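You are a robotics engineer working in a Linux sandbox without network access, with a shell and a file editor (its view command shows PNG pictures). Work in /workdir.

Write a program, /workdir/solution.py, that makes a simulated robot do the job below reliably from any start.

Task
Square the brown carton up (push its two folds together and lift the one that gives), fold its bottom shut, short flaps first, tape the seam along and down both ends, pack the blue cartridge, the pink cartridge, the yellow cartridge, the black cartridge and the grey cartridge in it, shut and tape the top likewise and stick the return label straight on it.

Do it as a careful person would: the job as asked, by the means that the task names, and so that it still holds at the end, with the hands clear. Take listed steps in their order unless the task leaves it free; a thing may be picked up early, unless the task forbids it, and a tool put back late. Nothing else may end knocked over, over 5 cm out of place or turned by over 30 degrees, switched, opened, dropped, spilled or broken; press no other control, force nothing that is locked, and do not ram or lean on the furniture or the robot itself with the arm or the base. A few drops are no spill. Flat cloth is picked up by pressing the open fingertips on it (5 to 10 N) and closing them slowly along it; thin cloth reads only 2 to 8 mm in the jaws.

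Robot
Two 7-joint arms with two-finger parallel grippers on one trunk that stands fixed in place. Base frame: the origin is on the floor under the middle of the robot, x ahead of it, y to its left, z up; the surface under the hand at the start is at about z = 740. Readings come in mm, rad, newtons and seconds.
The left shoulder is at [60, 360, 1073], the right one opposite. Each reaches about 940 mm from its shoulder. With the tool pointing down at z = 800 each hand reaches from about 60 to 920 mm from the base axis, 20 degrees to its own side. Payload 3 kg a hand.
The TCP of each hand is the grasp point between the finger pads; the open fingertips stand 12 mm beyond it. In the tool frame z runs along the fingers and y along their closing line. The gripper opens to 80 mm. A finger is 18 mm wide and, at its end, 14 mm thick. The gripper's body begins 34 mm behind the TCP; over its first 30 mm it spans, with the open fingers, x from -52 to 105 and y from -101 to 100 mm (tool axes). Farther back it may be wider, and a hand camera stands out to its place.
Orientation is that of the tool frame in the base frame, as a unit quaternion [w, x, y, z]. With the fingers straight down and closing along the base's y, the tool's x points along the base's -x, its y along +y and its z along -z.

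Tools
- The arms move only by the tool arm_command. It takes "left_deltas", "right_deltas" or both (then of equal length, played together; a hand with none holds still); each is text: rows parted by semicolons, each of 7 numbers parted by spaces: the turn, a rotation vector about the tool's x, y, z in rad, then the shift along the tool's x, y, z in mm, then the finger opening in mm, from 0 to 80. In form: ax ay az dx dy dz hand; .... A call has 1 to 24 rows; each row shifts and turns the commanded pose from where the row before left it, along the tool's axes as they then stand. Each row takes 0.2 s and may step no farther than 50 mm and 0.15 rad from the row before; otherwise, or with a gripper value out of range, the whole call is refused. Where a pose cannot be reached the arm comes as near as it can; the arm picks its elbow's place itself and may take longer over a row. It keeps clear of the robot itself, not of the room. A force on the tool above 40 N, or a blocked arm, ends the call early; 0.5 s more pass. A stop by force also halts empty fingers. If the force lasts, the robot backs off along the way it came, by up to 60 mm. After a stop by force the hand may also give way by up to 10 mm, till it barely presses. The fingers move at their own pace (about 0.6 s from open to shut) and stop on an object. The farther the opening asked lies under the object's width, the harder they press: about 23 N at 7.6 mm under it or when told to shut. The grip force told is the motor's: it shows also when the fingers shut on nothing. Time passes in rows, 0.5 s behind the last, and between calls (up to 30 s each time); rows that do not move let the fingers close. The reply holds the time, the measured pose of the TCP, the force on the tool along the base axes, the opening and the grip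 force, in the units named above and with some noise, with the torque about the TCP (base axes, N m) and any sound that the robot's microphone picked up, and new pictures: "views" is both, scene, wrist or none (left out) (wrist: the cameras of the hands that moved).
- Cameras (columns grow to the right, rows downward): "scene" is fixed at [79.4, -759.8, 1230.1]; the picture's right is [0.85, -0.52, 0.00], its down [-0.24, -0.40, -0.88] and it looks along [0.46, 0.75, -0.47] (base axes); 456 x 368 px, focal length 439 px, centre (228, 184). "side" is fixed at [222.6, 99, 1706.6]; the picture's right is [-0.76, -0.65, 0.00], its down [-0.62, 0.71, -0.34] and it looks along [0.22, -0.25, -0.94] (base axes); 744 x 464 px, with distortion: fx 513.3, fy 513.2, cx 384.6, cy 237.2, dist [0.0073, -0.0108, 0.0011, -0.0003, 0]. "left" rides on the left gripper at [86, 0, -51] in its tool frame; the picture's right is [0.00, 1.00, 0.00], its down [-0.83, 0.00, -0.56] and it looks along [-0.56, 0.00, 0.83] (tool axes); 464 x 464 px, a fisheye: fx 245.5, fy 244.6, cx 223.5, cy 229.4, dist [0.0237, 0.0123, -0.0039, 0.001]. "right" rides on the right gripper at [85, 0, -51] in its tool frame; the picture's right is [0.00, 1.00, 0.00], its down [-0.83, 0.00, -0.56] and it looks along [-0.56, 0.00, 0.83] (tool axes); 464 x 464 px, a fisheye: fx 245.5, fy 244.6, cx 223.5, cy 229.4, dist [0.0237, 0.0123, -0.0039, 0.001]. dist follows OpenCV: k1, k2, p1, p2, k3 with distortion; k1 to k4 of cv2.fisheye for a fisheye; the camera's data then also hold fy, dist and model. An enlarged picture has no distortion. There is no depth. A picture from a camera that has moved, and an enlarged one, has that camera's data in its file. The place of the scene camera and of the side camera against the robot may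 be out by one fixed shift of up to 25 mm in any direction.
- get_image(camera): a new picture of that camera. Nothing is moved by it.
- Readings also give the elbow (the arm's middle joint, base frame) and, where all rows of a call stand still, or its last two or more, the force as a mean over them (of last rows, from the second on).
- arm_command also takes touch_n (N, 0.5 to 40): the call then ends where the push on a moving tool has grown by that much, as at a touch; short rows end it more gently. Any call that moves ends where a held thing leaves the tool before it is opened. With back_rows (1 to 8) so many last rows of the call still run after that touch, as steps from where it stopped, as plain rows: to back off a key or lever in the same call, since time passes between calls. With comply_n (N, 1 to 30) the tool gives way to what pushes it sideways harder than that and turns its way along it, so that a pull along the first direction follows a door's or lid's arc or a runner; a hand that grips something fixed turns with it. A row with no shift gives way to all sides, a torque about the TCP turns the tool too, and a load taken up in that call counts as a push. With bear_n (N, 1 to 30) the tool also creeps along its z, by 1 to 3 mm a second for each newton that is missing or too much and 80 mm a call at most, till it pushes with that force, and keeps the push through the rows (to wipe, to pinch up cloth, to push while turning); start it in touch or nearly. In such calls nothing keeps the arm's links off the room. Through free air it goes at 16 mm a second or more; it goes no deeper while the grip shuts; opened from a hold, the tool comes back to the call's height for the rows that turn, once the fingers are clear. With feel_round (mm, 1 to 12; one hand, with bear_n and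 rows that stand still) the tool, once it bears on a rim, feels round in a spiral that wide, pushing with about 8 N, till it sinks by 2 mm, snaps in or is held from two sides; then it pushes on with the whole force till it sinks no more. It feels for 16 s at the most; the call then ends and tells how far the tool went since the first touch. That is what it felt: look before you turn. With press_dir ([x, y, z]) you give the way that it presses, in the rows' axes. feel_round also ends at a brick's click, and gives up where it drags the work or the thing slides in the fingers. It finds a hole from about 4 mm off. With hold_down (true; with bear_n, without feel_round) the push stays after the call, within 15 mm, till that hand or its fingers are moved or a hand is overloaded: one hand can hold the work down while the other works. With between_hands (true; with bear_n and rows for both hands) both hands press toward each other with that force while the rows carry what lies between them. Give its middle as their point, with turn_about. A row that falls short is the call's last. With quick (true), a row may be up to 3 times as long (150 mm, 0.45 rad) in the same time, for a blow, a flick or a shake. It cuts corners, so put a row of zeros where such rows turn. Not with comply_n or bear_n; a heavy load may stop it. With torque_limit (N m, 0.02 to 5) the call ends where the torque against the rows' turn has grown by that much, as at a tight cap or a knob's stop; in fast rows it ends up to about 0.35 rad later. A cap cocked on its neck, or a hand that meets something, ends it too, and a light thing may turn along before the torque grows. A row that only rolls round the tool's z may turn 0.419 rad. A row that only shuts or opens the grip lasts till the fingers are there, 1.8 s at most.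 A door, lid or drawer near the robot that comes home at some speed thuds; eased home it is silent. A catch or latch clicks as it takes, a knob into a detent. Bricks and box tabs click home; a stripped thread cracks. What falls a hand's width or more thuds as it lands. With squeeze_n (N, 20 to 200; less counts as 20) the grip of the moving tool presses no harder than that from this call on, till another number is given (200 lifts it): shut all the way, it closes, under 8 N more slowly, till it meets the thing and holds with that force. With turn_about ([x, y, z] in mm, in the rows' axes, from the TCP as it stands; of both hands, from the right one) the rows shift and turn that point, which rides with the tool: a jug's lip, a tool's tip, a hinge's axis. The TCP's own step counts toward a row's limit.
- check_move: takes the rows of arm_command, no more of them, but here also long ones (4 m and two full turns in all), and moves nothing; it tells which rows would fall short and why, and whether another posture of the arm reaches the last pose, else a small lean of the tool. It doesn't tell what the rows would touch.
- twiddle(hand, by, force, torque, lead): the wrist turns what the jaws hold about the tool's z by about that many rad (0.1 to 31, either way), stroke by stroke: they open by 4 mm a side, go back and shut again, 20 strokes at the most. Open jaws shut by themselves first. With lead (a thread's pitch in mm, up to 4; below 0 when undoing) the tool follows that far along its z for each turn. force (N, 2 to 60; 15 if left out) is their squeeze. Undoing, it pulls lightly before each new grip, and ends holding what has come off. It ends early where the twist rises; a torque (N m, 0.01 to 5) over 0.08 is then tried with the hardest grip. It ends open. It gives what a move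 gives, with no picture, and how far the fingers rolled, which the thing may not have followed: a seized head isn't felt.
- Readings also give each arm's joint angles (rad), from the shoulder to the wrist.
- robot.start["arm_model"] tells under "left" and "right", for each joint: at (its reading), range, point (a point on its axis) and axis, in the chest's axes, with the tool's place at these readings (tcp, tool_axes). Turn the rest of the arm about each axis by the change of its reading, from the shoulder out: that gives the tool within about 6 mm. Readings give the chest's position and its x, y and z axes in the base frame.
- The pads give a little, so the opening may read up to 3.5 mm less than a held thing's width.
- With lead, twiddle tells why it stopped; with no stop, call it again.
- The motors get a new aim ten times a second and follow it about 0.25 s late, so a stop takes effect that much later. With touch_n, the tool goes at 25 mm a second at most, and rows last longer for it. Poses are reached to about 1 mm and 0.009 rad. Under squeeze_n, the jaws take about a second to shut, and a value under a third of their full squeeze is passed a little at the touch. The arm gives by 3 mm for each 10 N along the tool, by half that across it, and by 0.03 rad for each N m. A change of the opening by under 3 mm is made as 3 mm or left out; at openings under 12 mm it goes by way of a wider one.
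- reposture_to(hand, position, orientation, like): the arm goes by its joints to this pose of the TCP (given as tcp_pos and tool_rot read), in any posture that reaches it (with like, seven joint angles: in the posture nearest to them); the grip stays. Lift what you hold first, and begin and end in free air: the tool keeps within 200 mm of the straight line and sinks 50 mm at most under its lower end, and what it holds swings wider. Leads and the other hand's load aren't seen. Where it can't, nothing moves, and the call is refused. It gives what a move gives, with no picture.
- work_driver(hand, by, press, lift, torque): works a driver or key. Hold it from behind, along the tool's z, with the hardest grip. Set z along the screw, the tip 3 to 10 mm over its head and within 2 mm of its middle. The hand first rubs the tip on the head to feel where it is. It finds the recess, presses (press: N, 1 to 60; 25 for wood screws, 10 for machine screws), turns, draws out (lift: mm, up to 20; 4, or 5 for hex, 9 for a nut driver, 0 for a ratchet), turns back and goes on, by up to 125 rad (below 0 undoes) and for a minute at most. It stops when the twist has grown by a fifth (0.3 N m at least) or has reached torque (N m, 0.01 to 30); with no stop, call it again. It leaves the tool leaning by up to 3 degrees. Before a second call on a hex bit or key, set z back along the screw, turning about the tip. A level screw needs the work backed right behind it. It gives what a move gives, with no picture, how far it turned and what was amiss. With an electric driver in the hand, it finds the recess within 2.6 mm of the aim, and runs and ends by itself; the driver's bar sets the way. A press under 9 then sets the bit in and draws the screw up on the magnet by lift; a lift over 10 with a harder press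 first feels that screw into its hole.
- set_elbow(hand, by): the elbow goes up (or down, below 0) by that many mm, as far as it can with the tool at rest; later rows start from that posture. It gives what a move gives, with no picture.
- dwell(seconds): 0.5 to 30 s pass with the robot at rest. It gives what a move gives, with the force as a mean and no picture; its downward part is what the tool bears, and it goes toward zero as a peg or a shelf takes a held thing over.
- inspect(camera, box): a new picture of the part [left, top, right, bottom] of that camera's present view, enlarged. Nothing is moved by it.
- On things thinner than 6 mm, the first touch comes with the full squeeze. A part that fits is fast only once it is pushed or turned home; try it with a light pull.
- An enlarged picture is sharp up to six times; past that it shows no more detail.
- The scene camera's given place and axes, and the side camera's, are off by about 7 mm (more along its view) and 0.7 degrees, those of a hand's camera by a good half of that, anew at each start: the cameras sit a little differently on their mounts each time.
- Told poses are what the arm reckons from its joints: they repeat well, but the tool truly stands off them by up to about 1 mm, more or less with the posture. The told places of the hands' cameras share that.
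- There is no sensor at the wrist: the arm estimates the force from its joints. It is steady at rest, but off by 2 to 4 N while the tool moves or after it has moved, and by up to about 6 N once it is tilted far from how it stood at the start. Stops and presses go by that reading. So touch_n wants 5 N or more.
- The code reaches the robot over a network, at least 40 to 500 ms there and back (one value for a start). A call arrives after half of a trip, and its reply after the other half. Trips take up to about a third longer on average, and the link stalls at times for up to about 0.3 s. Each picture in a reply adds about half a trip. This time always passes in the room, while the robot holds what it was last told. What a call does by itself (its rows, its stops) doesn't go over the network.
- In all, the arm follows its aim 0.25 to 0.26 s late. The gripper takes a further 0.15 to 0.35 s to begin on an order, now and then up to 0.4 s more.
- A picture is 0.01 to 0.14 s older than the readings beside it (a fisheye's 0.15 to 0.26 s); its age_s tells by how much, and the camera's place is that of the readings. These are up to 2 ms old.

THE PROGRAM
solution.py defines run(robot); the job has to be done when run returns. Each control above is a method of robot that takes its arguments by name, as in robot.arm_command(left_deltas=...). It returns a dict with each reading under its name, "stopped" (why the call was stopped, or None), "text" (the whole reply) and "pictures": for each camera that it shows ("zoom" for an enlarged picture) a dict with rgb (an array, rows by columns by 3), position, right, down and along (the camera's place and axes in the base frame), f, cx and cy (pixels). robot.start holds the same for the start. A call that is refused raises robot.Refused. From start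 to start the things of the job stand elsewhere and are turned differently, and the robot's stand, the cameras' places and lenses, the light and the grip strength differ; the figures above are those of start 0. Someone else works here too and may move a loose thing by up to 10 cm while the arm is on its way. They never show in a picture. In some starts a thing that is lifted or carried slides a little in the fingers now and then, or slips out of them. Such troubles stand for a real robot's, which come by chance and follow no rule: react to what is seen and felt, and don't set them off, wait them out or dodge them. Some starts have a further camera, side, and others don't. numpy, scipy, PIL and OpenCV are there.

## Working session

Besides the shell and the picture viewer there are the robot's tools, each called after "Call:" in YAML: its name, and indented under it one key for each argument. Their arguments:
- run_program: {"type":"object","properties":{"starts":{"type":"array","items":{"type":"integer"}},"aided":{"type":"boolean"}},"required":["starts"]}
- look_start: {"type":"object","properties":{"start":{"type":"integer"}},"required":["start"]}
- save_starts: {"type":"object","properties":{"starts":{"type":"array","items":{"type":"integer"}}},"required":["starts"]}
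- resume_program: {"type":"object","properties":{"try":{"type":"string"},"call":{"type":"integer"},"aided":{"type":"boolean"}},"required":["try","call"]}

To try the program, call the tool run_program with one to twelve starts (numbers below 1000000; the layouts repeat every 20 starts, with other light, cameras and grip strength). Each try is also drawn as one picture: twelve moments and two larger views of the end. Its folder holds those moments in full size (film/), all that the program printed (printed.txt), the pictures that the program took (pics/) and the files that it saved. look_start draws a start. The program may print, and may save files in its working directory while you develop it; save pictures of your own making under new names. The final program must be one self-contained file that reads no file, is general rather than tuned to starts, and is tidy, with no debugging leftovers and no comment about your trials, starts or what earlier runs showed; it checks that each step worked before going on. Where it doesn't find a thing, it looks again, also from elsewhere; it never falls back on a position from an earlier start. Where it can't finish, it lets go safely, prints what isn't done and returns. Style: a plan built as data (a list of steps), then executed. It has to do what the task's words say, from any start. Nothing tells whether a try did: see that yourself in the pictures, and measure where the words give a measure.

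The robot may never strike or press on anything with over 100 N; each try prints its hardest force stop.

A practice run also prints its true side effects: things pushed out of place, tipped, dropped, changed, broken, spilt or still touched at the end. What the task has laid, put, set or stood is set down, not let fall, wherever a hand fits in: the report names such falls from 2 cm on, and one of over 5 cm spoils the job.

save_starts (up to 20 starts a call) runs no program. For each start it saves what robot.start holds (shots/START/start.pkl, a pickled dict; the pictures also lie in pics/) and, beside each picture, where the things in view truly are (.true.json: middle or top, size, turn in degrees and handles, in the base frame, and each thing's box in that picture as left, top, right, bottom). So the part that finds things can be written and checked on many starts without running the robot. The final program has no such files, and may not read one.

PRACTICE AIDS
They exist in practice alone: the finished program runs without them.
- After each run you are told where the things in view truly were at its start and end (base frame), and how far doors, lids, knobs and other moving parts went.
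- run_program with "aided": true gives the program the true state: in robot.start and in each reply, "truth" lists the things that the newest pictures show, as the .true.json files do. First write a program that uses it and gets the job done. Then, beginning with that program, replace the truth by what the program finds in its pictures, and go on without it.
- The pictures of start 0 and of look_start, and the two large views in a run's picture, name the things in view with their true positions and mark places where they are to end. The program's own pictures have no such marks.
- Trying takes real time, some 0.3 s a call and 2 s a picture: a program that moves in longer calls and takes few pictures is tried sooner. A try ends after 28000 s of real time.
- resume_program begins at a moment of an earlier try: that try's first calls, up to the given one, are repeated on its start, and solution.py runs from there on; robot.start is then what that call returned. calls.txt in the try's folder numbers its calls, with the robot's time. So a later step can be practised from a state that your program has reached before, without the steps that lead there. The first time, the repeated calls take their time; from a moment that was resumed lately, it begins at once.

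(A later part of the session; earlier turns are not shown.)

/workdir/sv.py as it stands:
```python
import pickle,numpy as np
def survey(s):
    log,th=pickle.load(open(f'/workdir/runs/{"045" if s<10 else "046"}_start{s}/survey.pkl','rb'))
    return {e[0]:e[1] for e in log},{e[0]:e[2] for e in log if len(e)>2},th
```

```bash
cd /workdir && cat src/c_eyes.py
```

```text
# ------------------------------------------------------------------ pictures

OPEN_TIPS = np.array([[3.8, -42.9, 0.0], [3.8, 42.9, 0.0]])    # their middles in the tool frame


class View:
    """A picture of a hand's fisheye camera, with the camera's mounting error and colour cast taken out."""

    def __init__(self, picture, opening=80, mount=np.zeros(6), white=np.ones(3)):
        self.picture, self.opening = picture, opening
        self.rgb = picture['rgb'].astype(np.float32) / np.float32(white)
        self.focal = np.array([picture['f'], picture.get('fy', picture['f'])])
        self.centre = np.array([picture['cx'], picture['cy']])
        self.told = np.column_stack([picture['right'], picture['down'], picture['along']])
        self.remount(mount)

    def remount(self, mount):
        self.p = self.picture['position'] + self.told @ mount[:3]
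        self.R = self.told @ Rotation.from_rotvec(np.radians(mount[3:])).as_matrix()

    def bent(self, angle):
        return angle * np.polyval([*self.picture['dist'][::-1], 1], angle ** 2)

    def pixels(self, points):
        local = (points - self.p) @ self.R
        radius = np.linalg.norm(local[..., :2], axis=-1, keepdims=True) + 1e-9
        return self.centre + self.focal * local[..., :2] / radius * self.bent(np.arctan2(radius, local[..., 2:]))

    def directions(self, pixels):
        """Lines of sight in the camera's own axes."""
        offset = (pixels - self.centre) / self.focal
        radius = np.linalg.norm(offset, axis=1, keepdims=True) + 1e-9
        angles = np.linspace(0, 1.5, 300)
        angle = np.interp(radius, self.bent(angles), angles)
        return np.c_[offset / radius * np.sin(angle), np.cos(angle)]

    def clear(self, pixels):
        """Which pixels show the room, not the rim of the lens or the fingers."""
        across, down = np.moveaxis((pixels - self.centre) / self.focal, -1, 0)
        inside = (pixels > 1).all(-1) & (pixels < np.array(self.rgb.shape[1::-1]) - 2).all(-1)
        between = (np.abs(across) < self.opening / 200 - 0.14) & (down < 0.55)
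        return inside & (np.hypot(across, down) < 1.04) & (between | (down < 0.25))

    def sample(self, points):
        pixels = self.pixels(points).astype(np.float32)
        return cv2.remap(self.rgb, pixels, None, cv2.INTER_LINEAR), self.clear(pixels)

    def features(self):
        grey = cv2.resize(cv2.cvtColor(self.picture['rgb'], cv2.COLOR_RGB2GRAY), None, fx=2, fy=2,
                          interpolation=cv2.INTER_CUBIC)
        points, descriptors = cv2.SIFT_create(1500, contrastThreshold=0.02).detectAndCompute(grey, None)
        pixels = np.array([point.pt for point in points]) / 2 - 0.375
        keep = self.clear(pixels)
        return self.directions(pixels[keep]), descriptors[keep]


def soft(value, low, high):
    return np.clip((value - low) / (high - low), 0, 1)


def fingertips(views):
    """Lines of sight to the two open fingertips, which are black in all views of their hand."""
    light = np.max([view.rgb.mean(-1) / np.percentile(view.rgb.mean(-1), 90) for view in views], 0)
    pixels = np.indices(light.shape)[::-1].reshape(2, -1).T
    across, down = ((pixels - views[0].centre) / views[0].focal).T
    weights = [soft(light.ravel(), 0.55, 0.4) * (np.hypot(across - side, down - 0.39) < 0.2) for side in (-0.44, 0.44)]
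    return views[0].directions(np.array([weight @ pixels / weight.sum() for weight in weights]))


def find_mounts(views, poses):
    """How each hand's camera really sits: lines of sight to the same spot have to meet.

    The views of each hand end with one that was taken in the given pose of that hand.
    """
    features = [(view, *view.features()) for hand in HANDS for view in views[hand]]
    pairs = []
    for (first, rays, looks), (second, other_rays, other_looks) in itertools.combinations(features, 2):
        matches = cv2.BFMatcher().knnMatch(looks, other_looks, k=2)
        a, b = np.array([(m.queryIdx, m.trainIdx) for m, n in matches if m.distance < 0.75 * n.distance]
                        + [(0, 0)]).T
        pairs.append((first, second, rays[a], other_rays[b]))
    tips = {hand: fingertips(views[hand]) for hand in HANDS}

    def misses(mounts):
        for hand, mount in zip(HANDS, mounts.reshape(2, 6)):
            for view in views[hand]:
                view.remount(mount)
        errors = []
        for first, second, a, b in pairs:
            base, a, b = unit(second.p - first.p), a @ first.R.T, b @ second.R.T
            errors.append(np.cross(a, b) @ base / np.sqrt(2.01 - (a @ base) ** 2 - (b @ base) ** 2))
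        return np.degrees(np.concatenate(errors))

    def errors(mounts):
        spots = misses(mounts)[good] / noise
        own = [np.cross(views[hand][-1].R @ ray, poses[hand].point(tip) - views[hand][-1].p) / 0.18
               for hand in HANDS for ray, tip in zip(tips[hand], OPEN_TIPS)]
        return np.r_[spots / np.sqrt(1 + np.abs(spots)), np.ravel(own), mounts / spread]

    spread, mounts = np.tile([3, 3, 5, 0.35, 0.35, 0.35], 2), np.zeros(12)
    for noise in (0.5, 0.2, 0.1, 0.08):
        good = np.abs(misses(mounts)) < 4 * noise
        mounts = least_squares(errors, mounts, x_scale=spread).x
    return dict(zip(HANDS, mounts.reshape(2, 6)))


def shares(rgb):
    return np.moveaxis(rgb / (rgb.sum(-1, keepdims=True) + 0.02), -1, 0)


def hue(rgb):
    """Runs from 0 for red to 1 for yellow."""
    r, g, b = shares(rgb)
    return (g - b) / np.maximum(r - b, 0.01)


def brown(rgb):
    r, _, b = shares(rgb)
    return soft(r - b, 0.04, 0.19) * soft(np.abs(hue(rgb) - 0.56), 0.25, 0.15)


def gold(rgb):
    r, g, b = shares(rgb)
    return soft(np.minimum(r, g) - b, 0.02, 0.2)


def green(rgb):
    r, g, b = shares(rgb)
    return soft(g - r, 0.02, 0.11) * soft(g - b, -0.01, 0.01)


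def navy(rgb):
    r, _, b = shares(rgb)
    return soft(b - r, 0.02, 0.06) * soft(rgb.mean(-1), 0.55, 0.35)


def white_of(view):
    """The colour of the bare table below a camera."""
    rgb, clear = view.sample(grid(Place(view.p[0] + 40, view.p[1], 0), TABLE, 180, 4))
    rgb, light = rgb[clear], rgb[clear].sum(1)
    return np.median(rgb[(light > np.percentile(light, 60)) & (np.ptp(rgb, axis=1) < 0.12 * light)], 0)


def grid(place, z, half, mm):
    """Points of a level square about a place; rows run along its u and columns along its w."""
    steps = np.arange(-int(half / mm), int(half / mm) + 1) * mm
    return place.at(z=z) + steps[:, None, None] * place.u + steps[None, :, None] * place.w


class Chart:
    """Where a view shows one colour, cast onto a level plane."""

    def __init__(self, view, colour, place, z, half, mm):
        points = grid(place._replace(yaw=0), z, half, mm)
        rgb, clear = view.sample(points)
        self.view, self.p, self.R, self.corner, self.mm = view, view.p, view.R, points[0, 0], mm
        self.clear = clear.astype(np.float32)
        self.mask = colour(rgb) * self.clear

    def draw(self, solids):
        """The outline that convex solids would have in this chart."""
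        canvas = np.zeros(np.multiply(self.mask.shape, 3), np.uint8)
        for corners in solids:
            rays = (corners - self.view.p) @ self.view.R @ self.R.T
            hits = self.p + rays * (self.corner[2] - self.p[2]) / np.minimum(rays[:, 2:], -1)
            outline = np.int32(((hits - self.corner)[:, 1::-1] / self.mm * 3 + 1) * 16)
            cv2.fillConvexPoly(canvas, cv2.convexHull(outline), 255, shift=4)
        return cv2.resize(canvas, self.mask.shape, interpolation=cv2.INTER_AREA) * self.clear / 255

    def misfit(self, solids, blur):
        stride = max(1, int(blur / self.mm))
        errors = cv2.GaussianBlur(self.draw(solids) - self.mask, None, blur / self.mm)
        return errors[::stride, ::stride].ravel() * stride * self.mm

    def agreement(self, solids):
        """The part of the outline that has the colour inside it and not outside it."""
        drawn, ring = self.draw(solids), np.ones((2 * int(7 / self.mm) + 1,) * 2, np.uint8)
        inner, outer = drawn - cv2.erode(drawn, ring), (cv2.dilate(drawn, ring) - drawn) * self.clear
        return (inner * self.mask).sum() / (inner.sum() + 1) - (outer * self.mask).sum() / (outer.sum() + 1)


def search(charts, shape, centre, yaws):
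    """The place near the charts' centre at which a shape covers their colour best."""
    best = -np.inf, centre
    for yaw in yaws:
        score = 0
        for chart in charts:
            drawn = chart.draw(shape(centre._replace(yaw=yaw)))
            pattern = 2 * drawn - cv2.dilate(drawn, np.ones((2 * int(15 / chart.mm) + 1,) * 2, np.uint8))
            score = score + cv2.filter2D(chart.mask - 0.4 * chart.clear, -1, pattern, borderType=cv2.BORDER_CONSTANT)
        spot = np.unravel_index(score.argmax(), score.shape)
        if score[spot] > best[0]:
            best = score[spot], Place(*(chart.corner[:2] + np.multiply(spot, chart.mm)), yaw)
    return best[1]


def fit(charts, shape, guess, spread, blurs=(12, 6, 3, 1.5)):
    """Adjust the numbers that describe a shape till its outlines match the charts."""
    guess, spread = np.array(guess, float), np.array(spread, float)

    def errors(values, blur):
        solids = shape(values)
        return np.concatenate([chart.misfit(solids, blur) for chart in charts] + [(values - guess) / spread])

    values = guess
    for blur in blurs:
        for _ in range(4):
            steps = np.diag(np.minimum(spread / 3, max(1, blur / 3)))
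            slopes = np.array([(errors(values + step, blur) - errors(values - step, blur)) / (2 * step.max())
                               for step in steps])
            change = -np.linalg.solve(slopes @ slopes.T, slopes @ errors(values, blur))
            values = values + change / max(1, np.abs(change).max() / (3 * blur))
            if np.abs(change).max() < blur / 8:
                break
    return values


def rectangles(view, centre, reach, size, z, mm, yaws, chip=False):
    """Level rectangles of a size that have an edge on every side, as (contrast, place), the clearest first."""
    length, width = np.int32(np.round(np.divide(size, 2 * mm)))
    step, found = max(1, round(2 / mm)), []
    for yaw in yaws:
        points = grid(centre._replace(yaw=yaw), z, reach + size[0] / 2 + 5, mm)
        rgb, clear = view.sample(points)
        image, cues = np.log(rgb + 0.05), []
        for axis, half, other in ((0, length, width), (1, width, length)):
            jump = (np.roll(image, step, axis) - np.roll(image, -step, axis)) * clear[..., None]
            along = 2 * int(other * 0.85) + 1
            edge = np.linalg.norm(cv2.blur(jump, (along, step | 1) if axis == 0 else (step | 1, along)), axis=-1)
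            cues += [np.roll(edge, half, axis), np.roll(edge, -half, axis)]
        score = len(cues) / sum(1 / (cue + 0.01) for cue in cues)
        if chip:
            golden, offset = cv2.GaussianBlur(gold(rgb), None, 3 / mm), round(CHIP / mm)
            score *= np.maximum(np.roll(golden, offset, 0), np.roll(golden, -offset, 0)) + 0.1
        score *= np.linalg.norm(points - centre.at(z=z), axis=-1) <= reach
        peaks = (score == cv2.dilate(score, np.ones((2 * width + 1,) * 2, np.uint8))) & (score > 0.1)
        found += [(value, Place(*point[:2], yaw)) for value, point in zip(score[peaks], points[peaks])]
    distinct = []
    for contrast, place in sorted(found, reverse=True):
        if all(place.distance(other) > size[1] * 0.9 for _, other in distinct):
            distinct.append((contrast, place))
    return distinct


def colour_of(view, place, z, size):
    """The usual colour within a level rectangle, and how much it varies."""
    u, w = np.meshgrid(*(np.linspace(-0.36, 0.36, 11) * extent for extent in size))
    rgb = view.sample(place.at(z=z) + u[..., None] * place.u + w[..., None] * place.w)[0].reshape(-1, 3)
    usual = np.median(rgb, 0)
    return usual, np.percentile(np.abs(np.log((rgb + 0.2) / (usual + 0.2))).max(1), 60)


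def colour_name(rgb):
    r, g, b = shares(rgb)
    if max(r, g, b) - min(r, g, b) < 0.12:
        return 'grey' if rgb.mean() > 0.45 else 'black'
    if b > g > r and b - r > 0.2:
        return 'blue'
    if r > b > g:
        return 'pink'
    return 'yellow' if g - b > 0.2 and r - g < 0.12 else None


def cartridges(view, centre, reach, mm, yaws):
    """The cartridges that stand about a place, by their colour."""
    found = {}
    for _, place in rectangles(view, centre, reach, CARTRIDGE[:2], CARTRIDGE_TOP, mm, yaws, chip=True):
        colour, variation = colour_of(view, place, CARTRIDGE_TOP, CARTRIDGE[:2])
        if variation < 0.12:
            found.setdefault(colour_name(colour), place)
    return found


def table_edge(view, near):
    """The place on the table's front edge that is level with a place on it."""
    best = None
    for yaw in range(-12, 13):
        points = grid(Place(near.x - 200, near.y, yaw), TABLE, 400, 3)
        rgb, clear = view.sample(points)
        light = np.log(rgb.sum(-1) + 0.05)
        rise = np.percentile((np.roll(light, -2, 0) - np.roll(light, 2, 0)) * clear, 40, axis=1)
        middle = points[:, len(points) // 2]
        rise *= (middle[:, 0] > 150) & (middle[:, 0] < near.x - 80)
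        edges = np.flatnonzero((rise > 0.1) & (rise >= np.roll(rise, 1)) & (rise >= np.roll(rise, -1)))
        for row in edges[-1:]:
            option = round(middle[row, 0] / 30) + rise[row], Place(*middle[row, :2], yaw)
            best = max(best or option, option)
    require(best, "the table's edge is not to be seen")
    return best[1]


# ------------------------------------------------------------------ shapes of the things

def solid(origin, *edges):
    """The corners of a block that three edges span."""
    return origin + np.array(list(itertools.product((0, 1), repeat=3))) @ np.array(edges)


def block(place, length, width, low, high):
    return solid(place.at(-length / 2, -width / 2, low), place.u * length, place.w * width, Z * (high - low))


class Carton(namedtuple('Carton', 'place rim shear near right far left')):
    """The carton with the angle between its walls and the inward angles of its upper flaps.

    It stands with the creases of those flaps at the height rim, or, with no rim, lies with its front wall at place.
    """

    @property
    def middle(self):
        return self.place if self.rim else self.place.shifted(WIDTH / 2 * cos(self.shear))

    def centred(self, middle):
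        return self._replace(place=middle if self.rim else middle.shifted(-WIDTH / 2 * cos(self.shear)))

    def with_flaps(self, short=None, long=None):
        ends = {} if short is None else {'left': short, 'right': short}
        sides = {} if long is None else {'near': long, 'far': long}
        return self._replace(**ends, **sides)

    def numbers(self):
        return [*self.place, *self[2:7 if self.rim else 3]]

    def with_numbers(self, numbers):
        return Carton(Place(*numbers[:3]), self.rim, *numbers[3:], *self[len(numbers) - 1:])

    def shape(self):
        u = self.place.u
        across, up = (self.place.w, Z) if self.rim else (Z, self.place.w)
        slant = WIDTH * (u * cos(self.shear) + across * sin(self.shear))
        corner = self.place.at(z=self.rim - DEPTH / 2) - slant / 2 if self.rim else self.place.at(z=TABLE + CARD)
        corner, solids = corner - u * LENGTH / 2, []
        lower = 90 if self.rim == RIM_UPRIGHT else 0
        for edge, upper, drop in zip((u * LENGTH, slant, -u * LENGTH, -slant), self[3:], (0, SHORT_DROP) * 2):
            along = unit(edge)
            inward = across * (along @ u) - u * (along @ across)
            solids.append(solid(corner - up * DEPTH / 2, edge, -inward * CARD, up * DEPTH))
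            for end, angle in ((up, upper), (-up, lower)):
                solids.append(solid(corner + end * (DEPTH / 2 - drop) + along * 4, edge - along * 8,
                                    FLAP * (end * cos(angle) + inward * sin(angle)),
                                    CARD * (end * sin(angle) - inward * cos(angle))))
            corner = corner + edge
        return solids


def gun_shape(gun):
    hub = [gun.at(122 + 36.3 * cos(angle), 26.5 + 36.3 * sin(angle), TABLE + 54) for angle in range(0, 360, 15)]
    return [block(gun.shifted(-1.3, -0.4), 128, 21, TABLE + 18, TABLE + 43), np.array(hub)]


def feeder_shape(feeder):
    return [block(feeder, 120, 118, TABLE, LABEL_HEIGHT - 3)]


# ------------------------------------------------------------------ finding the things

def match_carton(views, guesses, spot):
    """How well the best of the guessed states of the carton can be made to fit the views, and that fit."""
    results = []
    for guess in guesses:
        level = guess.rim - 30 if guess.rim else TABLE + 8 + WIDTH / 2 * sin(guess.shear)
        coarse, fine = ([Chart(view, brown, spot, level, 340, mm) for view in views] for mm in (5, 2))
        carton = guess.centred(search(coarse, lambda middle: guess.centred(middle).shape(),
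                                      spot, guess.place.yaw + np.arange(-48, 49, 8)))
        spread = [50, 50, 20] + [6] * (len(carton.numbers()) - 3)
        for charts, blurs in ((coarse, (15, 7)), (fine, (3, 1.5))):
            carton = carton.with_numbers(fit(charts, lambda numbers: guess.with_numbers(numbers).shape(),
                                             carton.numbers(), spread, blurs))
        results.append((np.mean([chart.agreement(carton.shape()) for chart in fine]), carton))
    return max(results, key=lambda result: result[0])


def rough_place(views, colour, shape, centre, z, reach, yaws):
    return search([Chart(view, colour, centre, z, reach, 4) for view in views], shape, centre, yaws)


def match_gun(view, spot):
    gun = rough_place([view], green, gun_shape, spot, TABLE + 44, 320, range(-180, 180, 8))
    chart = Chart(view, green, gun.shifted(50), TABLE + 44, 170, 1)
    gun = Place(*fit([chart], lambda numbers: gun_shape(Place(*numbers)), gun, [50, 50, 20]))
    return gun if chart.agreement(gun_shape(gun)) > 0.6 else None


def match_cartridge(colour, view, spot):
    place = cartridges(view, spot, 150, 1.5, range(-180, 0, 6)).get(colour)
    return place and cartridges(view, place, 8, 0.75, place.yaw + np.arange(-6, 6.1, 1.5)).get(colour)


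def match_label(view, spot, z=LABEL_HEIGHT):
    for reach, mm, swings in ((120, 2, np.arange(-45, 46, 3)), (6, 0.5, np.arange(-3, 3.1, 0.5))):
        found = [place for _, place in rectangles(view, spot, reach, LABEL, z, mm, spot.yaw + swings)
                 if colour_name(colour_of(view, place, z, LABEL)[0]) == 'grey']
        if not found:
            return None
        spot = found[0]
    return spot


def contents(views, box):
    """The area in the middle of the open carton that is not bare card, in square cm."""
    points = grid(box, TABLE + 30, 60, 2)
    return np.mean([(brown(view.sample(points)[0]) < 0.5).sum() for view in views]) * 0.04


def tape_gaps(views, box, rim):
    """The stretches of the seam and of the end walls where the card shows no darker strip."""
    stretches = {'the seam at %d mm' % u: (box.at(u, 0, rim + CARD / 2), box.u, views.values())
                 for u in range(-99, 100, 22)}
    for hand, side in SIDE.items():
        for depth in (14, 32):
            spot = box.at(side * (LENGTH / 2 + CARD), 0, rim + CARD - depth)
            stretches['the %s end %d mm down' % (hand, depth)] = spot, Z, [views[hand]]
    gaps = {}
    for name, (spot, along, seeing) in stretches.items():
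        points = spot + np.linspace(-3, 3, 5)[:, None, None] * along + np.arange(-60, 61, 2)[None, :, None] * box.w
        r, _, b = shares(np.mean([view.sample(points)[0].mean(0) for view in seeing], 0))
        across = np.abs(np.arange(-60, 61, 2))
        gaps[name] = np.median((r - b)[(across > 5) & (across < 19)]) - np.median((r - b)[across > 32])
    return gaps


# ------------------------------------------------------------------ looking

def looking(place, back, height, dip=10):
    """An open hand whose camera looks along a place's yaw from behind and above it, and dip degrees over it."""
    tilt = np.degrees(np.arctan2(back, height)) + dip - CAMERA_TILT
    return pose_with(CAMERA, place.at(-back, 0, TABLE + height), leaning(-place.u, tilt, -place.u), 80)


def surroundings(place, step):
    """Where to look for a thing that is no longer at its place."""
    return [place] + [Place(place.x + x * step, place.y + y * step, place.yaw)
                      for x, y in ((0, -1), (0, 1), (1, 0), (-1, 0))]


class Eyes:
    """Finds the things with the hands' cameras."""

    def __init__(self, robot, arms):
        self.robot, self.arms = robot, arms
        self.mounts = {hand: np.zeros(6) for hand in HANDS}
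        self.whites = {hand: np.ones(3) for hand in HANDS}
        self.views = {}

    def view(self, hand):
        picture = self.robot.get_image(camera=hand)['pictures'][hand]
        return View(picture, self.arms.width(hand), self.mounts[hand], self.whites[hand])

    def look(self, **poses):
        self.arms.bring(**{hand: [pose] for hand, pose in poses.items()})
        self.arms.move(**{hand: self.arms.within_reach(hand, pose) for hand, pose in poses.items()})
        return {hand: self.view(hand) for hand in poses}

    def survey(self):
        """Look over the table from four sides, and learn from that how the cameras sit and see."""
        self.mounts = {hand: np.zeros(6) for hand in HANDS}
        self.whites = {hand: np.ones(3) for hand in HANDS}
        rounds = [self.look(left=looking(Place(600, 100, yaw), back, height, 0),
                            right=looking(Place(600, -300, yaw), back, height, 0))
                  for yaw, back, height in ((50, 280, 450), (0, 280, 500), (-50, 280, 450), (0, 20, 480))]
        views = {hand: [pair[hand] for pair in rounds] for hand in HANDS}
        self.mounts = find_mounts(views, {hand: self.arms.pose(hand) for hand in HANDS})
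        self.whites = {hand: white_of(views[hand][-1]) for hand in HANDS}
        return {hand: [View(view.picture, 80, self.mounts[hand], self.whites[hand]) for view in views[hand]]
                for hand in HANDS}

    def from_side(self, hand, spot):
        """A look across a spot from the hand's own side, as steep as the arm can reach."""
        for more in range(0, 300, 30):
            pose = looking(spot._replace(yaw=90 * SIDE[hand] - 15), 230 + more, 510 - more / 3)
            if self.arms.within_reach(hand, pose) is pose:
                break
        return pose

    def carton(self, guesses):
        """The carton, seen from its left and its right, in the one of the guessed states that fits best."""
        spots = surroundings(guesses[0].middle, 120)
        for _ in range(6):
            spot = spots.pop(0)
            self.views = self.look(**{hand: self.from_side(hand, spot) for hand in HANDS})
            agreement, carton = match_carton(self.views.values(), guesses, spot)
            if agreement > 0.45 and carton.middle.distance(spot) < 45:
                return carton
            if agreement > 0.3 and carton.middle.distance(spot) >= 45:
                spots.insert(0, carton.middle)
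            if not spots:
                break
        raise Trouble('the carton is not to be seen as it should be')

    def find(self, name, hand, guess, pose_for, match):
        """Hover over a thing till it is seen where it was expected; look round for it if it is gone."""
        spots = surroundings(guess, 100)
        for _ in range(8):
            require(spots, 'the %s is not to be seen' % name)
            spot = spots.pop(0)
            self.views = self.look(**{hand: pose_for(spot)})
            place = match(self.views[hand], spot)
            if place and place.near(spot, 15, 10):
                return place
            if place:
                spots.insert(0, place)
        raise Trouble('the %s does not stay in its place' % name)
```

```bash
cd /workdir && cat src/f_run.py src/z_dev.py build.py mock.py
```

```text
def carry_out(job, plan, index=0):
    """Go through the plan; after trouble let go and take it up again. Returns the steps that are not done."""
    failures = Counter()
    while index < len(plan):
        step = plan[index]
        try:
            step.action(job, *step.arguments)
            index += 1
        except (Trouble, job.arms.robot.Refused) as trouble:
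            print('Could not %s: %s' % (step.name, trouble))
            failures[index] += 1
            for _ in range(3):
                try:
                    job.let_go()
                    break
                except (Trouble, job.arms.robot.Refused) as trouble:
                    print('While letting go: %s' % trouble)
            if failures[index] == ATTEMPTS:
                break
            index -= step.back
    return plan[index:]


def run(robot):
    left = carry_out(Job(robot), PLAN)
    print('Not done: ' + '; '.join(step.name for step in left) if left else 'The carton is packed, taped and labelled.')


# ---- dev harness
import pickle, base64, traceback, zlib
np.set_printoptions(precision=1, suppress=True, linewidth=200)
LOG = []
class Counting:
    def __init__(s, robot, n): s._r, s.n = robot, n; s.start = dict(robot.start); s.Refused = robot.Refused; s.th = {}; s.peak = {}; s.t = 0
    def __getattr__(s, name):
        f = getattr(s._r, name)
        def g(**k):
            s.n += 1
            try: r = f(**k)
            except s.Refused as e:
                s.n -= 1; print('   refused', s.n, name, k.get('hand'), np.round(k.get('position', 0)), str(e)[:40]); raise
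            for p in r.get('pictures', {}).values(): p['n'] = s.n
            s.th.update({t['name'].replace('brown carton ', ''): dict(t, n=s.n) for t in r.get('truth', [])})
            s.t = r.get('time_s', s.t)
            if name in ('arm_command', 'reposture_to'):
                hs = [h for h in HANDS if h + '_deltas' in k or k.get('hand') == h]
                big = max(np.linalg.norm(r[h + '_wrist_force']) for h in hs)
                if DEV.get('v', 0) > 2:
                    t = {t['name'].replace('brown carton ', ''): t for t in s._r.get_image(camera='scene')['truth']}; s.n += 1
                    print('      T', t.get('brown carton', {}).get('centre'), t.get('brown carton', {}).get('tilt'), [(n[:2], v['now']) for n, v in t.items() if 'wall' in n][:1])
                if DEV.get('v', 0) > 1 or DEV.get('v') and big > 4 or r['stopped'] and 'as much as' not in r['stopped']:
                    print('  ', s.n, *['%s %s F%s g%.1f' % (h[0], np.round(r[h + '_tcp_pos']).astype(int), np.round(r[h + '_wrist_force']).astype(int), r[h + '_grip_width']) for h in hs], (r['stopped'] or '')[:110])
            return r
        return g
    def fresh(s, k=2): return {n: t for n, t in s.th.items() if t['n'] > s.n - k}
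def plain(o):
    if isinstance(o, tuple) and hasattr(o, '_fields'): return ('__nt', type(o).__name__, [plain(x) for x in o])
    if isinstance(o, dict): return {k: plain(v) for k, v in o.items()}
    if isinstance(o, (list, tuple)): return type(o)(plain(x) for x in o)
    return o
def rich(o):
    if isinstance(o, tuple) and len(o) == 3 and isinstance(o[0], str) and o[0] == '__nt': return globals()[o[1]](*[rich(x) for x in o[2]])
    if isinstance(o, dict): return {k: rich(v) for k, v in o.items()}
    if isinstance(o, (list, tuple)): return type(o)(rich(x) for x in o)
    return o
def snapshot(job, robot):
    keep = lambda o: {k: v for k, v in vars(o).items() if k not in ('arms', 'eyes', 'robot', 'views', 'seen', 'put_back')}
    return zlib.compress(pickle.dumps(plain((robot.n, keep(job), keep(job.eyes), job.arms.aim, {k: v for k, v in job.arms.reading.items() if k not in ('pictures', 'text', 'truth', 'arm_model')}, robot.start['arm_model'], job.seen is job.arms.reading))))
def carton_error(c, t):
    if 'brown carton' not in t: return ''
    f = t['brown carton']; P = Place(*f['centre'][:2], c.place.yaw + wrap(f['yaw'] - c.place.yaw, 180))
    now = lambda n: '%.0f' % t[n]['now'] if n in t and 'now' in t[n] else '?'
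    if c.rim:
        if 'back wall' not in t: return 'no back wall'
        P = Place(*(np.array(f['centre']) + t['back wall']['centre'])[:2] / 2, P.yaw); k = 'bottom' if c.rim > 880 else 'top'
        flaps = ' '.join(now('%s %s flap' % (n, k)) for n in ('front', 'back', 'left', 'right'))
    else: flaps = ''
    d = c.place.at() - P.at()
    return 'err %.1f %.1f %.1f | wall %s %s' % (d @ P.u, d @ P.w, c.place.yaw - P.yaw, now('left wall'), flaps)
def spy(robot, job):
    G = globals()
    def wrapped(name, report):
        f = G[name]
        def g(*a):
            r = f(*a); t = robot.fresh(); views = [x for x in a if isinstance(x, View)] or [v for x in a if hasattr(x, '__iter__') and not isinstance(x, str) for v in (x.values() if isinstance(x, dict) else x) if isinstance(v, View)]
            LOG.append(plain((name, [(v.picture['n'], v.opening) for v in views], [x for x in a if isinstance(x, (str, float, Place, list))], r, t)))
            print('   ', robot.n, report(r, t, *a)); return r
        G[name] = g
    def off(p, t, name, f):
        if not p: return 'NOT FOUND' + (' (%s)' % t[name]['centre'] if name in t else '')
        if name not in t: return '(%.0f %.0f %.0f)' % p
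        T = f(Place(*t[name]['centre'][:2], t[name]['yaw'])); d = p.at() - T.at()
        return '(%.0f %.0f %.0f) err %.1f %.1f %.1f' % (*p, d @ T.u, d @ T.w, wrap(p.yaw - T.yaw, 180))
    wrapped('match_carton', lambda r, t, *a: 'carton %.2f (%.0f %.0f %.0f) s%.0f ' % (r[0], *r[1].place, r[1].shear) + ('L%.0f %.0f S%.0f %.0f ' % (r[1].near, r[1].far, r[1].left, r[1].right) if r[1].rim else '') + carton_error(r[1], t))
    wrapped('match_gun', lambda r, t, *a: 'gun ' + off(r, t, 'green tape gun', lambda p: p.shifted(-84.7, -17)))
    wrapped('match_cartridge', lambda r, t, c, *a: c + ' ' + off(r, t, c + ' cartridge', lambda p: p.shifted(-2)))
    wrapped('match_label', lambda r, t, *a: 'label ' + off(r, t, 'return label', lambda p: p.shifted(yaw=90)))
    wrapped('contents', lambda r, t, *a: 'contents %.0f' % r)
    wrapped('tape_gaps', lambda r, t, *a: 'tape ' + ' '.join('%.0f' % (v * 100) for v in r.values()))
def run(robot):
    robot = Counting(robot, 0); first = DEV.get('first', 0)
    if DEV.get('state'):
        robot.n, js, es, aim, reading, model, seen = rich(pickle.loads(zlib.decompress(base64.b64decode(DEV['state']))))
        robot.start.update(reading); robot.start['arm_model'] = model; robot.start.setdefault('chest position', [0, 0, 1073.])
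    job = Job(robot); spy(robot, job)
    if DEV.get('state'):
        vars(job).update(js); vars(job.eyes).update(es); job.arms.aim = aim; job.seen = job.arms.reading if seen else None
    class Stop(BaseException): pass
    def logged(i, step):
        def action(job, *a):
            import os
            k = 0
            while os.path.exists('state_%d%s.bin' % (i, 'abcdefghijklmnopqrstuvwxyz'[k - 1] if k else '')): k += 1
            open('state_%d%s.bin' % (i, 'abcdefghijklmnopqrstuvwxyz'[k - 1] if k else ''), 'wb').write(snapshot(job, robot))
            pickle.dump((LOG, job.eyes.mounts, job.eyes.whites), open('log.pkl', 'wb'))
            if i > DEV.get('last', 99): raise Stop
            print('#%d %s @%d t%d' % (i, step.action.__name__, robot.n, robot.t))
            try: step.action(job, *a)
            except (Trouble, robot.Refused) as e:
                print('FAILED', robot.n, [(f.name, f.lineno) for f in traceback.extract_tb(e.__traceback__)][1:3]); DEV['fails'] = DEV.get('fails', []) + [(i, str(e)[:50])]
                if len(DEV['fails']) > DEV.get('f', 4): print(e); raise Stop
                raise
        return step._replace(action=action)
    try: left = carry_out(job, [logged(i, s) for i, s in enumerate(PLAN)], first); print('LEFT', len(left))
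    except Stop: pass
    except Exception: print(traceback.format_exc()[-900:])
    pickle.dump((LOG, job.eyes.mounts, job.eyes.whites), open('log.pkl', 'wb'))
    if 'extra' in globals(): extra(job, robot)
    if DEV.get('quiet', 1): print(' ' * 2000 + '\nEND t%d' % robot.t, DEV.get('fails', ''))

def look_at(robot, cam, p, zoom=5):
    c = robot.start.get('pictures', {}).get(cam) or DEV.setdefault(cam + 'pic', None) or robot.get_image(camera=cam)['pictures'][cam]
    DEV[cam + 'pic'] = c
    d = np.array(p) - c['position']; z = d @ c['along']; u = c['cx'] + c['f'] * (d @ c['right']) / z; v = c['cy'] + c['f'] * (d @ c['down']) / z
    H, W = c['rgb'].shape[:2]; w, h = W / zoom / 2, H / zoom / 2
    u, v = np.clip(u, w + 1, W - w - 1), np.clip(v, h + 1, H - h - 1)
    return robot.inspect(camera=cam, box=[int(u - w), int(v - h), int(u + w), int(v + h)])
#!/usr/bin/env python3
"""build.py [from=RUN:STEP] [last=N] [v=1] [f=maxfails] [quiet=0] [x=extra.py] | final"""
import sys,glob,base64,pickle,zlib
a=dict((x.split('=')+['1'])[:2] for x in sys.argv[1:])
rd=lambda n:open('/workdir/src/'+n+'.py').read()
s=''.join(rd(n).rstrip('\n')+'\n\n\n' for n in['a_base','b_arms','c_eyes','d_poses','e_job'])+rd('f_run').lstrip('\n')
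if 'final' not in a:
    dev={k:int(a[k]) for k in('last','v','f','quiet') if k in a}
    if 'from' in a:
        r,st=a['from'].split(':'); d=sorted(glob.glob('/workdir/runs/'+r+'*'))[0]; b=open(f'{d}/state_{st}.bin','rb').read()
        dev.update(first=int(st.rstrip('abcdefgh')),state=base64.b64encode(b).decode()); print('resume',d.split('/')[-1],pickle.loads(zlib.decompress(b))[0])
    s+='\nDEV=%r\n'%dev+rd('z_dev')+(open(a['x']).read() if 'x' in a else '')
if 'chunk' in a: s=s.replace('len(rows[hand]), 24)','len(rows[hand]), %s)'%a['chunk']).replace('[i:i + 24]','[i:i + %s]'%a['chunk'])
open('/workdir/solution.py','w').write(s); compile(s,'s','exec')
"""kinematic dry run: python3 mock.py 0 3 5"""
import sys,os,time
os.environ['OMP_NUM_THREADS']='1'
import off,pickle,numpy as np
from off import spheres,gap,own,K,ARM
from o2 import HP,boxdist
from sv import survey
exec(''.join(open('/workdir/src/%s.py'%n).read()+'\n' for n in('a_base','b_arms','c_eyes','d_poses','e_job','f_run')))
np.set_printoptions(precision=2,suppress=True,linewidth=200)
def layout(s):
    f='/workdir/v/layout%d.pkl'%s
    if not os.path.exists(f):
        P,poses,th=survey(s); M=pickle.load(open('/workdir/mounts.pkl','rb')); W=white_of(View(P['v2']['right'])); V=[View(P[v]['right'],80,M[s]['right'],W) for v in('v0','v1','v2','v3')]
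        c=th['brown carton']; F=Place(*c['centre'][:2],c['yaw']).shifted(75)
        g=rough_place(V,green,gun_shape,Place(550,-600,0),784,350,range(-180,180,8))
        pickle.dump((th,tuple(g),tuple(table_edge(V[2],F))),open(f,'wb'))
    return pickle.load(open(f,'rb'))
GUNPTS=np.array([(-61,0,30,14),(0,0,30,14),(60,0,30,14),(223,-32,29,22),(180,-10,29,22)]+[(120+27*cos(a),24+27*sin(a),29,25) for a in range(0,360,60)],float)
class Mock:
    class Refused(Exception): pass
    def __init__(s,n):
        s.th,g,e=layout(n); s.gun,s.edge=Place(*g),Place(*e); s.q={h:np.array(ARM[h]['at'],float) for h in HANDS}; s.g={h:80 for h in HANDS}; s.notes={}; s.step=''; s.t=0; s.job=None
        s.cmd={h:s.fk(h) for h in HANDS}; s.start=dict(s.read(),arm_model=ARM); s.start['chest position']=[0,0,1073.]
        l=s.th.get('carton leaflet'); s.leaf=Place(*l['centre'][:2],l['yaw']+90) if l else Place(s.edge.x+510,-250,0)
        s.P=lambda n,dy=0:Place(*s.th[n]['centre'][:2],s.th[n]['yaw']+dy); s.left=list(COLOURS)
    def fk(s,h): p,R,_,_=K[h].forward(s.q[h][None]); return Pose(p[0],R[0],0)
    def read(s):
        r={'stopped':None}
        for h in HANDS:
            p=s.fk(h); w=s.g[h] or {'stand_up':3,'pack':23,'stick_label':0.3}.get(s.step.split(':')[-1],22)
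            r.update({h+'_tcp_pos':p.p,h+'_tool_rot':np.roll(Rotation.from_matrix(p.R).as_quat(),1),h+'_grip_width':w,h+'_wrist_force':np.zeros(3),h+'_joint angles':s.q[h]})
        return r
    def note(s,k,v,limit):
        if v<limit: d=s.notes.setdefault(s.step,{}); d[k]=min(d.get(k,1e9),round(v))
    def check(s,hands):
        s.note('gap',gap(s.q['left'],s.q['right']),30)
        for h in hands:
            p=s.fk(h); P=HP@p.R.T+p.p; S=spheres(h,s.q[h]); s.note('own'+h[0],own(h,s.q[h]),20)
            F=np.array([p.point(np.array([x,y*(s.g[h]/2+14),12.])) for x in(-9,9) for y in(-1,1)])
            B=np.r_[np.c_[P,np.zeros(len(P))],S[9:-6]]
            s.note('table'+h[0],(B[:,2]-B[:,3]).min()-740,8)
            if h=='right' and s.job.put_back==s.job.lay_gun_down:
                G=(GUNPTS[:,:3]-GUN_GRASP.p)@GUN_GRASP.R@p.R.T+p.p; B=np.r_[B,np.c_[G,GUNPTS[:,3]]]
                s.note('butt',np.hypot(*(G[0]-K[h].points[0])[:2])-130,10)
                L=spheres('left',s.q['left']); s.note('gun-left',(np.linalg.norm(G[:,None]-L[None,:,:3],axis=2)-L[None,:,3]-GUNPTS[:,3,None]).min(),15)
            elif 'gun' not in s.step:
                A=np.r_[B,np.c_[F,np.zeros(4)]]; d=A[:,:3]-s.gun.at(120,24); s.note('gun'+h[0],min((np.hypot(np.maximum(np.hypot(d[:,0],d[:,1])-52,0),np.maximum(d[:,2]-794,0))-A[:,3]).min(),boxdist(A[:,:3],s.gun,(62,10),784)),8)
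            d=B[:,:3]-s.leaf.at(z=873); n=-s.leaf.u*0.81+Z*0.59; up=s.leaf.u*0.59+Z*0.81
            s.note('leaf'+h[0],(np.linalg.norm([np.maximum(d@n,0),np.maximum(abs(d@s.leaf.w)-210,0),np.maximum(d@up-165,0)],axis=0)-B[:,3]).min(),25)
            A=np.r_[P,F] if 'label' not in s.step else P
            s.note('feeder'+h[0],boxdist(A,s.P('label feeder'),(60,59),815),6)
            A=np.r_[P,F] if 'pack' not in s.step else P
            s.note('cartr'+h[0],min([boxdist(A,s.P(c+' cartridge'),(44,12),784) for c in s.left]+[99]),6)
    def arm_command(s,views=None,touch_n=None,**k):
        rows={h:[[float(v) for v in r.split()] for r in k[h+'_deltas'].split(';')] for h in HANDS if h+'_deltas' in k}
        for i in range(len(list(rows.values())[0])):
            s.t+=0.2
            for h in rows:
                r=rows[h][i]; c=s.cmd[h]; assert np.linalg.norm(r[:3])<0.15 and np.linalg.norm(r[3:6])<50
                s.cmd[h]=c=Pose(c.p+c.R@r[3:6],c.R@Rotation.from_rotvec(r[:3]).as_matrix(),0); s.g[h]=r[6]
                s.q[h]=K[h].solve(c,s.q[h][None],5)[0][0]; f=s.fk(h)
                if np.linalg.norm(f.p-c.p)>1: s.q[h]=K[h].solve(c,s.q[h][None],12)[0][0]; f=s.fk(h)
                s.note('short'+h[0],-np.linalg.norm(f.p-c.p),-2); s.note('limit'+h[0],100*min((s.q[h]-K[h].low).min(),(K[h].high-s.q[h]).min()),8)
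            if i%2==0: s.check(rows)
            if touch_n and i==3: return dict(s.read(),stopped='as much as was asked')
        s.t+=0.7; return s.read()
    def reposture_to(s,hand,position,orientation,like):
        pose=Pose(np.array(position),Rotation.from_quat(np.roll(orientation,-1)).as_matrix(),0); q,c=K[hand].solve(pose,np.array([like]),4); qs=np.linspace(s.q[hand],q[0],12)
        p=K[hand].forward(qs)[0]; d=p[-1]-p[0]; t=np.clip((p-p[0])@d/(d@d+1e-9),0,1); dev=np.linalg.norm(p-p[0]-t[:,None]*d,axis=1).max(); sink=min(p[0,2],p[-1,2])-p[:,2].min()
        g=[gap(x,s.q['right']) if hand=='left' else gap(s.q['left'],x) for x in qs]
        why='reach' if np.linalg.norm(p[-1]-pose.p)>2 else 'dev' if dev>200 else 'sink' if sink>50 else 'gap' if min(g[1:])<min(55,g[0]) else None
        if why: d=s.notes.setdefault(s.step,{}); k='no%s_%s'%(hand[0],why); d[k]=d.get(k,0)+1; raise s.Refused(why)
        for x in qs: s.q[hand]=x; s.check([hand])
        s.cmd[hand]=pose; s.t+=2.7; return s.read()
    def dwell(s,seconds): s.t+=seconds; return s.read()
def dry(n,first=0,last=99):
    r=Mock(n); G=globals(); job=r.job=Job(r)
    Eyes.view=lambda s,h:None
    def mc(views,guesses,spot):
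        c=guesses[0]; P=np.concatenate(c.shape()); d=P-r.gun.at(120,24)
        r.note('box-gun',min((np.hypot(np.maximum(np.hypot(d[:,0],d[:,1])-52,0),np.maximum(d[:,2]-794,0))).min(),boxdist(P,r.gun,(62,10),784)),10)
        r.note('box-tray',boxdist(P,Place(*np.mean([r.P(k+' cartridge') for k in COLOURS],0)),(57,150),784),5); r.note('box-edge',P[P[:,2]<748,0].min()-r.edge.x,0)
        return 0.8,c
    G.update(match_carton=mc,match_gun=lambda v,s:r.gun,contents=lambda *a:20.*(5-len(r.left)),tape_gaps=lambda *a:{},
      match_cartridge=lambda c,v,s:(c in r.left and r.left.remove(c),r.P(c+' cartridge').shifted(-2))[1],match_label=lambda v,s,z=815:r.P('return label',90) if z==815 else s,
      find_mounts=lambda *a:job.eyes.mounts,white_of=lambda v:1,table_edge=lambda *a:r.edge,cartridges=lambda *a:{c:r.P(c+' cartridge') for c in COLOURS},
      rough_place=lambda v,c,*a:r.P('brown carton').shifted(75) if c is brown else r.P('label feeder',90),View=lambda *a:None)
    Eyes.view=lambda s,h:type('V',(),{'picture':0})
    out=''
    for i,st in enumerate(PLAN[:last+1]):
        r.step='%d:%s'%(i,st.action.__name__)
        try: st.action(job,*st.arguments)
        except Trouble as e: out='FAIL %s %s'%(r.step,e); break
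    print(n,'edge %d spot %d %d gap %d t%d'%(r.edge.x,*job.spot[:2],job.left_limit-job.right_limit,r.t),out,'\n    '+' | '.join(k+' '+' '.join('%s=%d'%x for x in v.items()) for k,v in r.notes.items()),flush=True)
if __name__=='__main__':
    a=[x for x in sys.argv[1:] if '=' not in x]; o=dict(x.split('=') for x in sys.argv[1:] if '=' in x)
    ns=[int(x) for x in a] or range(20)
    for n in ns: layout(n)
    import multiprocessing as mp
    with mp.Pool(2,maxtasksperchild=1) as p: p.starmap(dry,[(n,0,int(o.get('last',99))) for n in ns],1)
```

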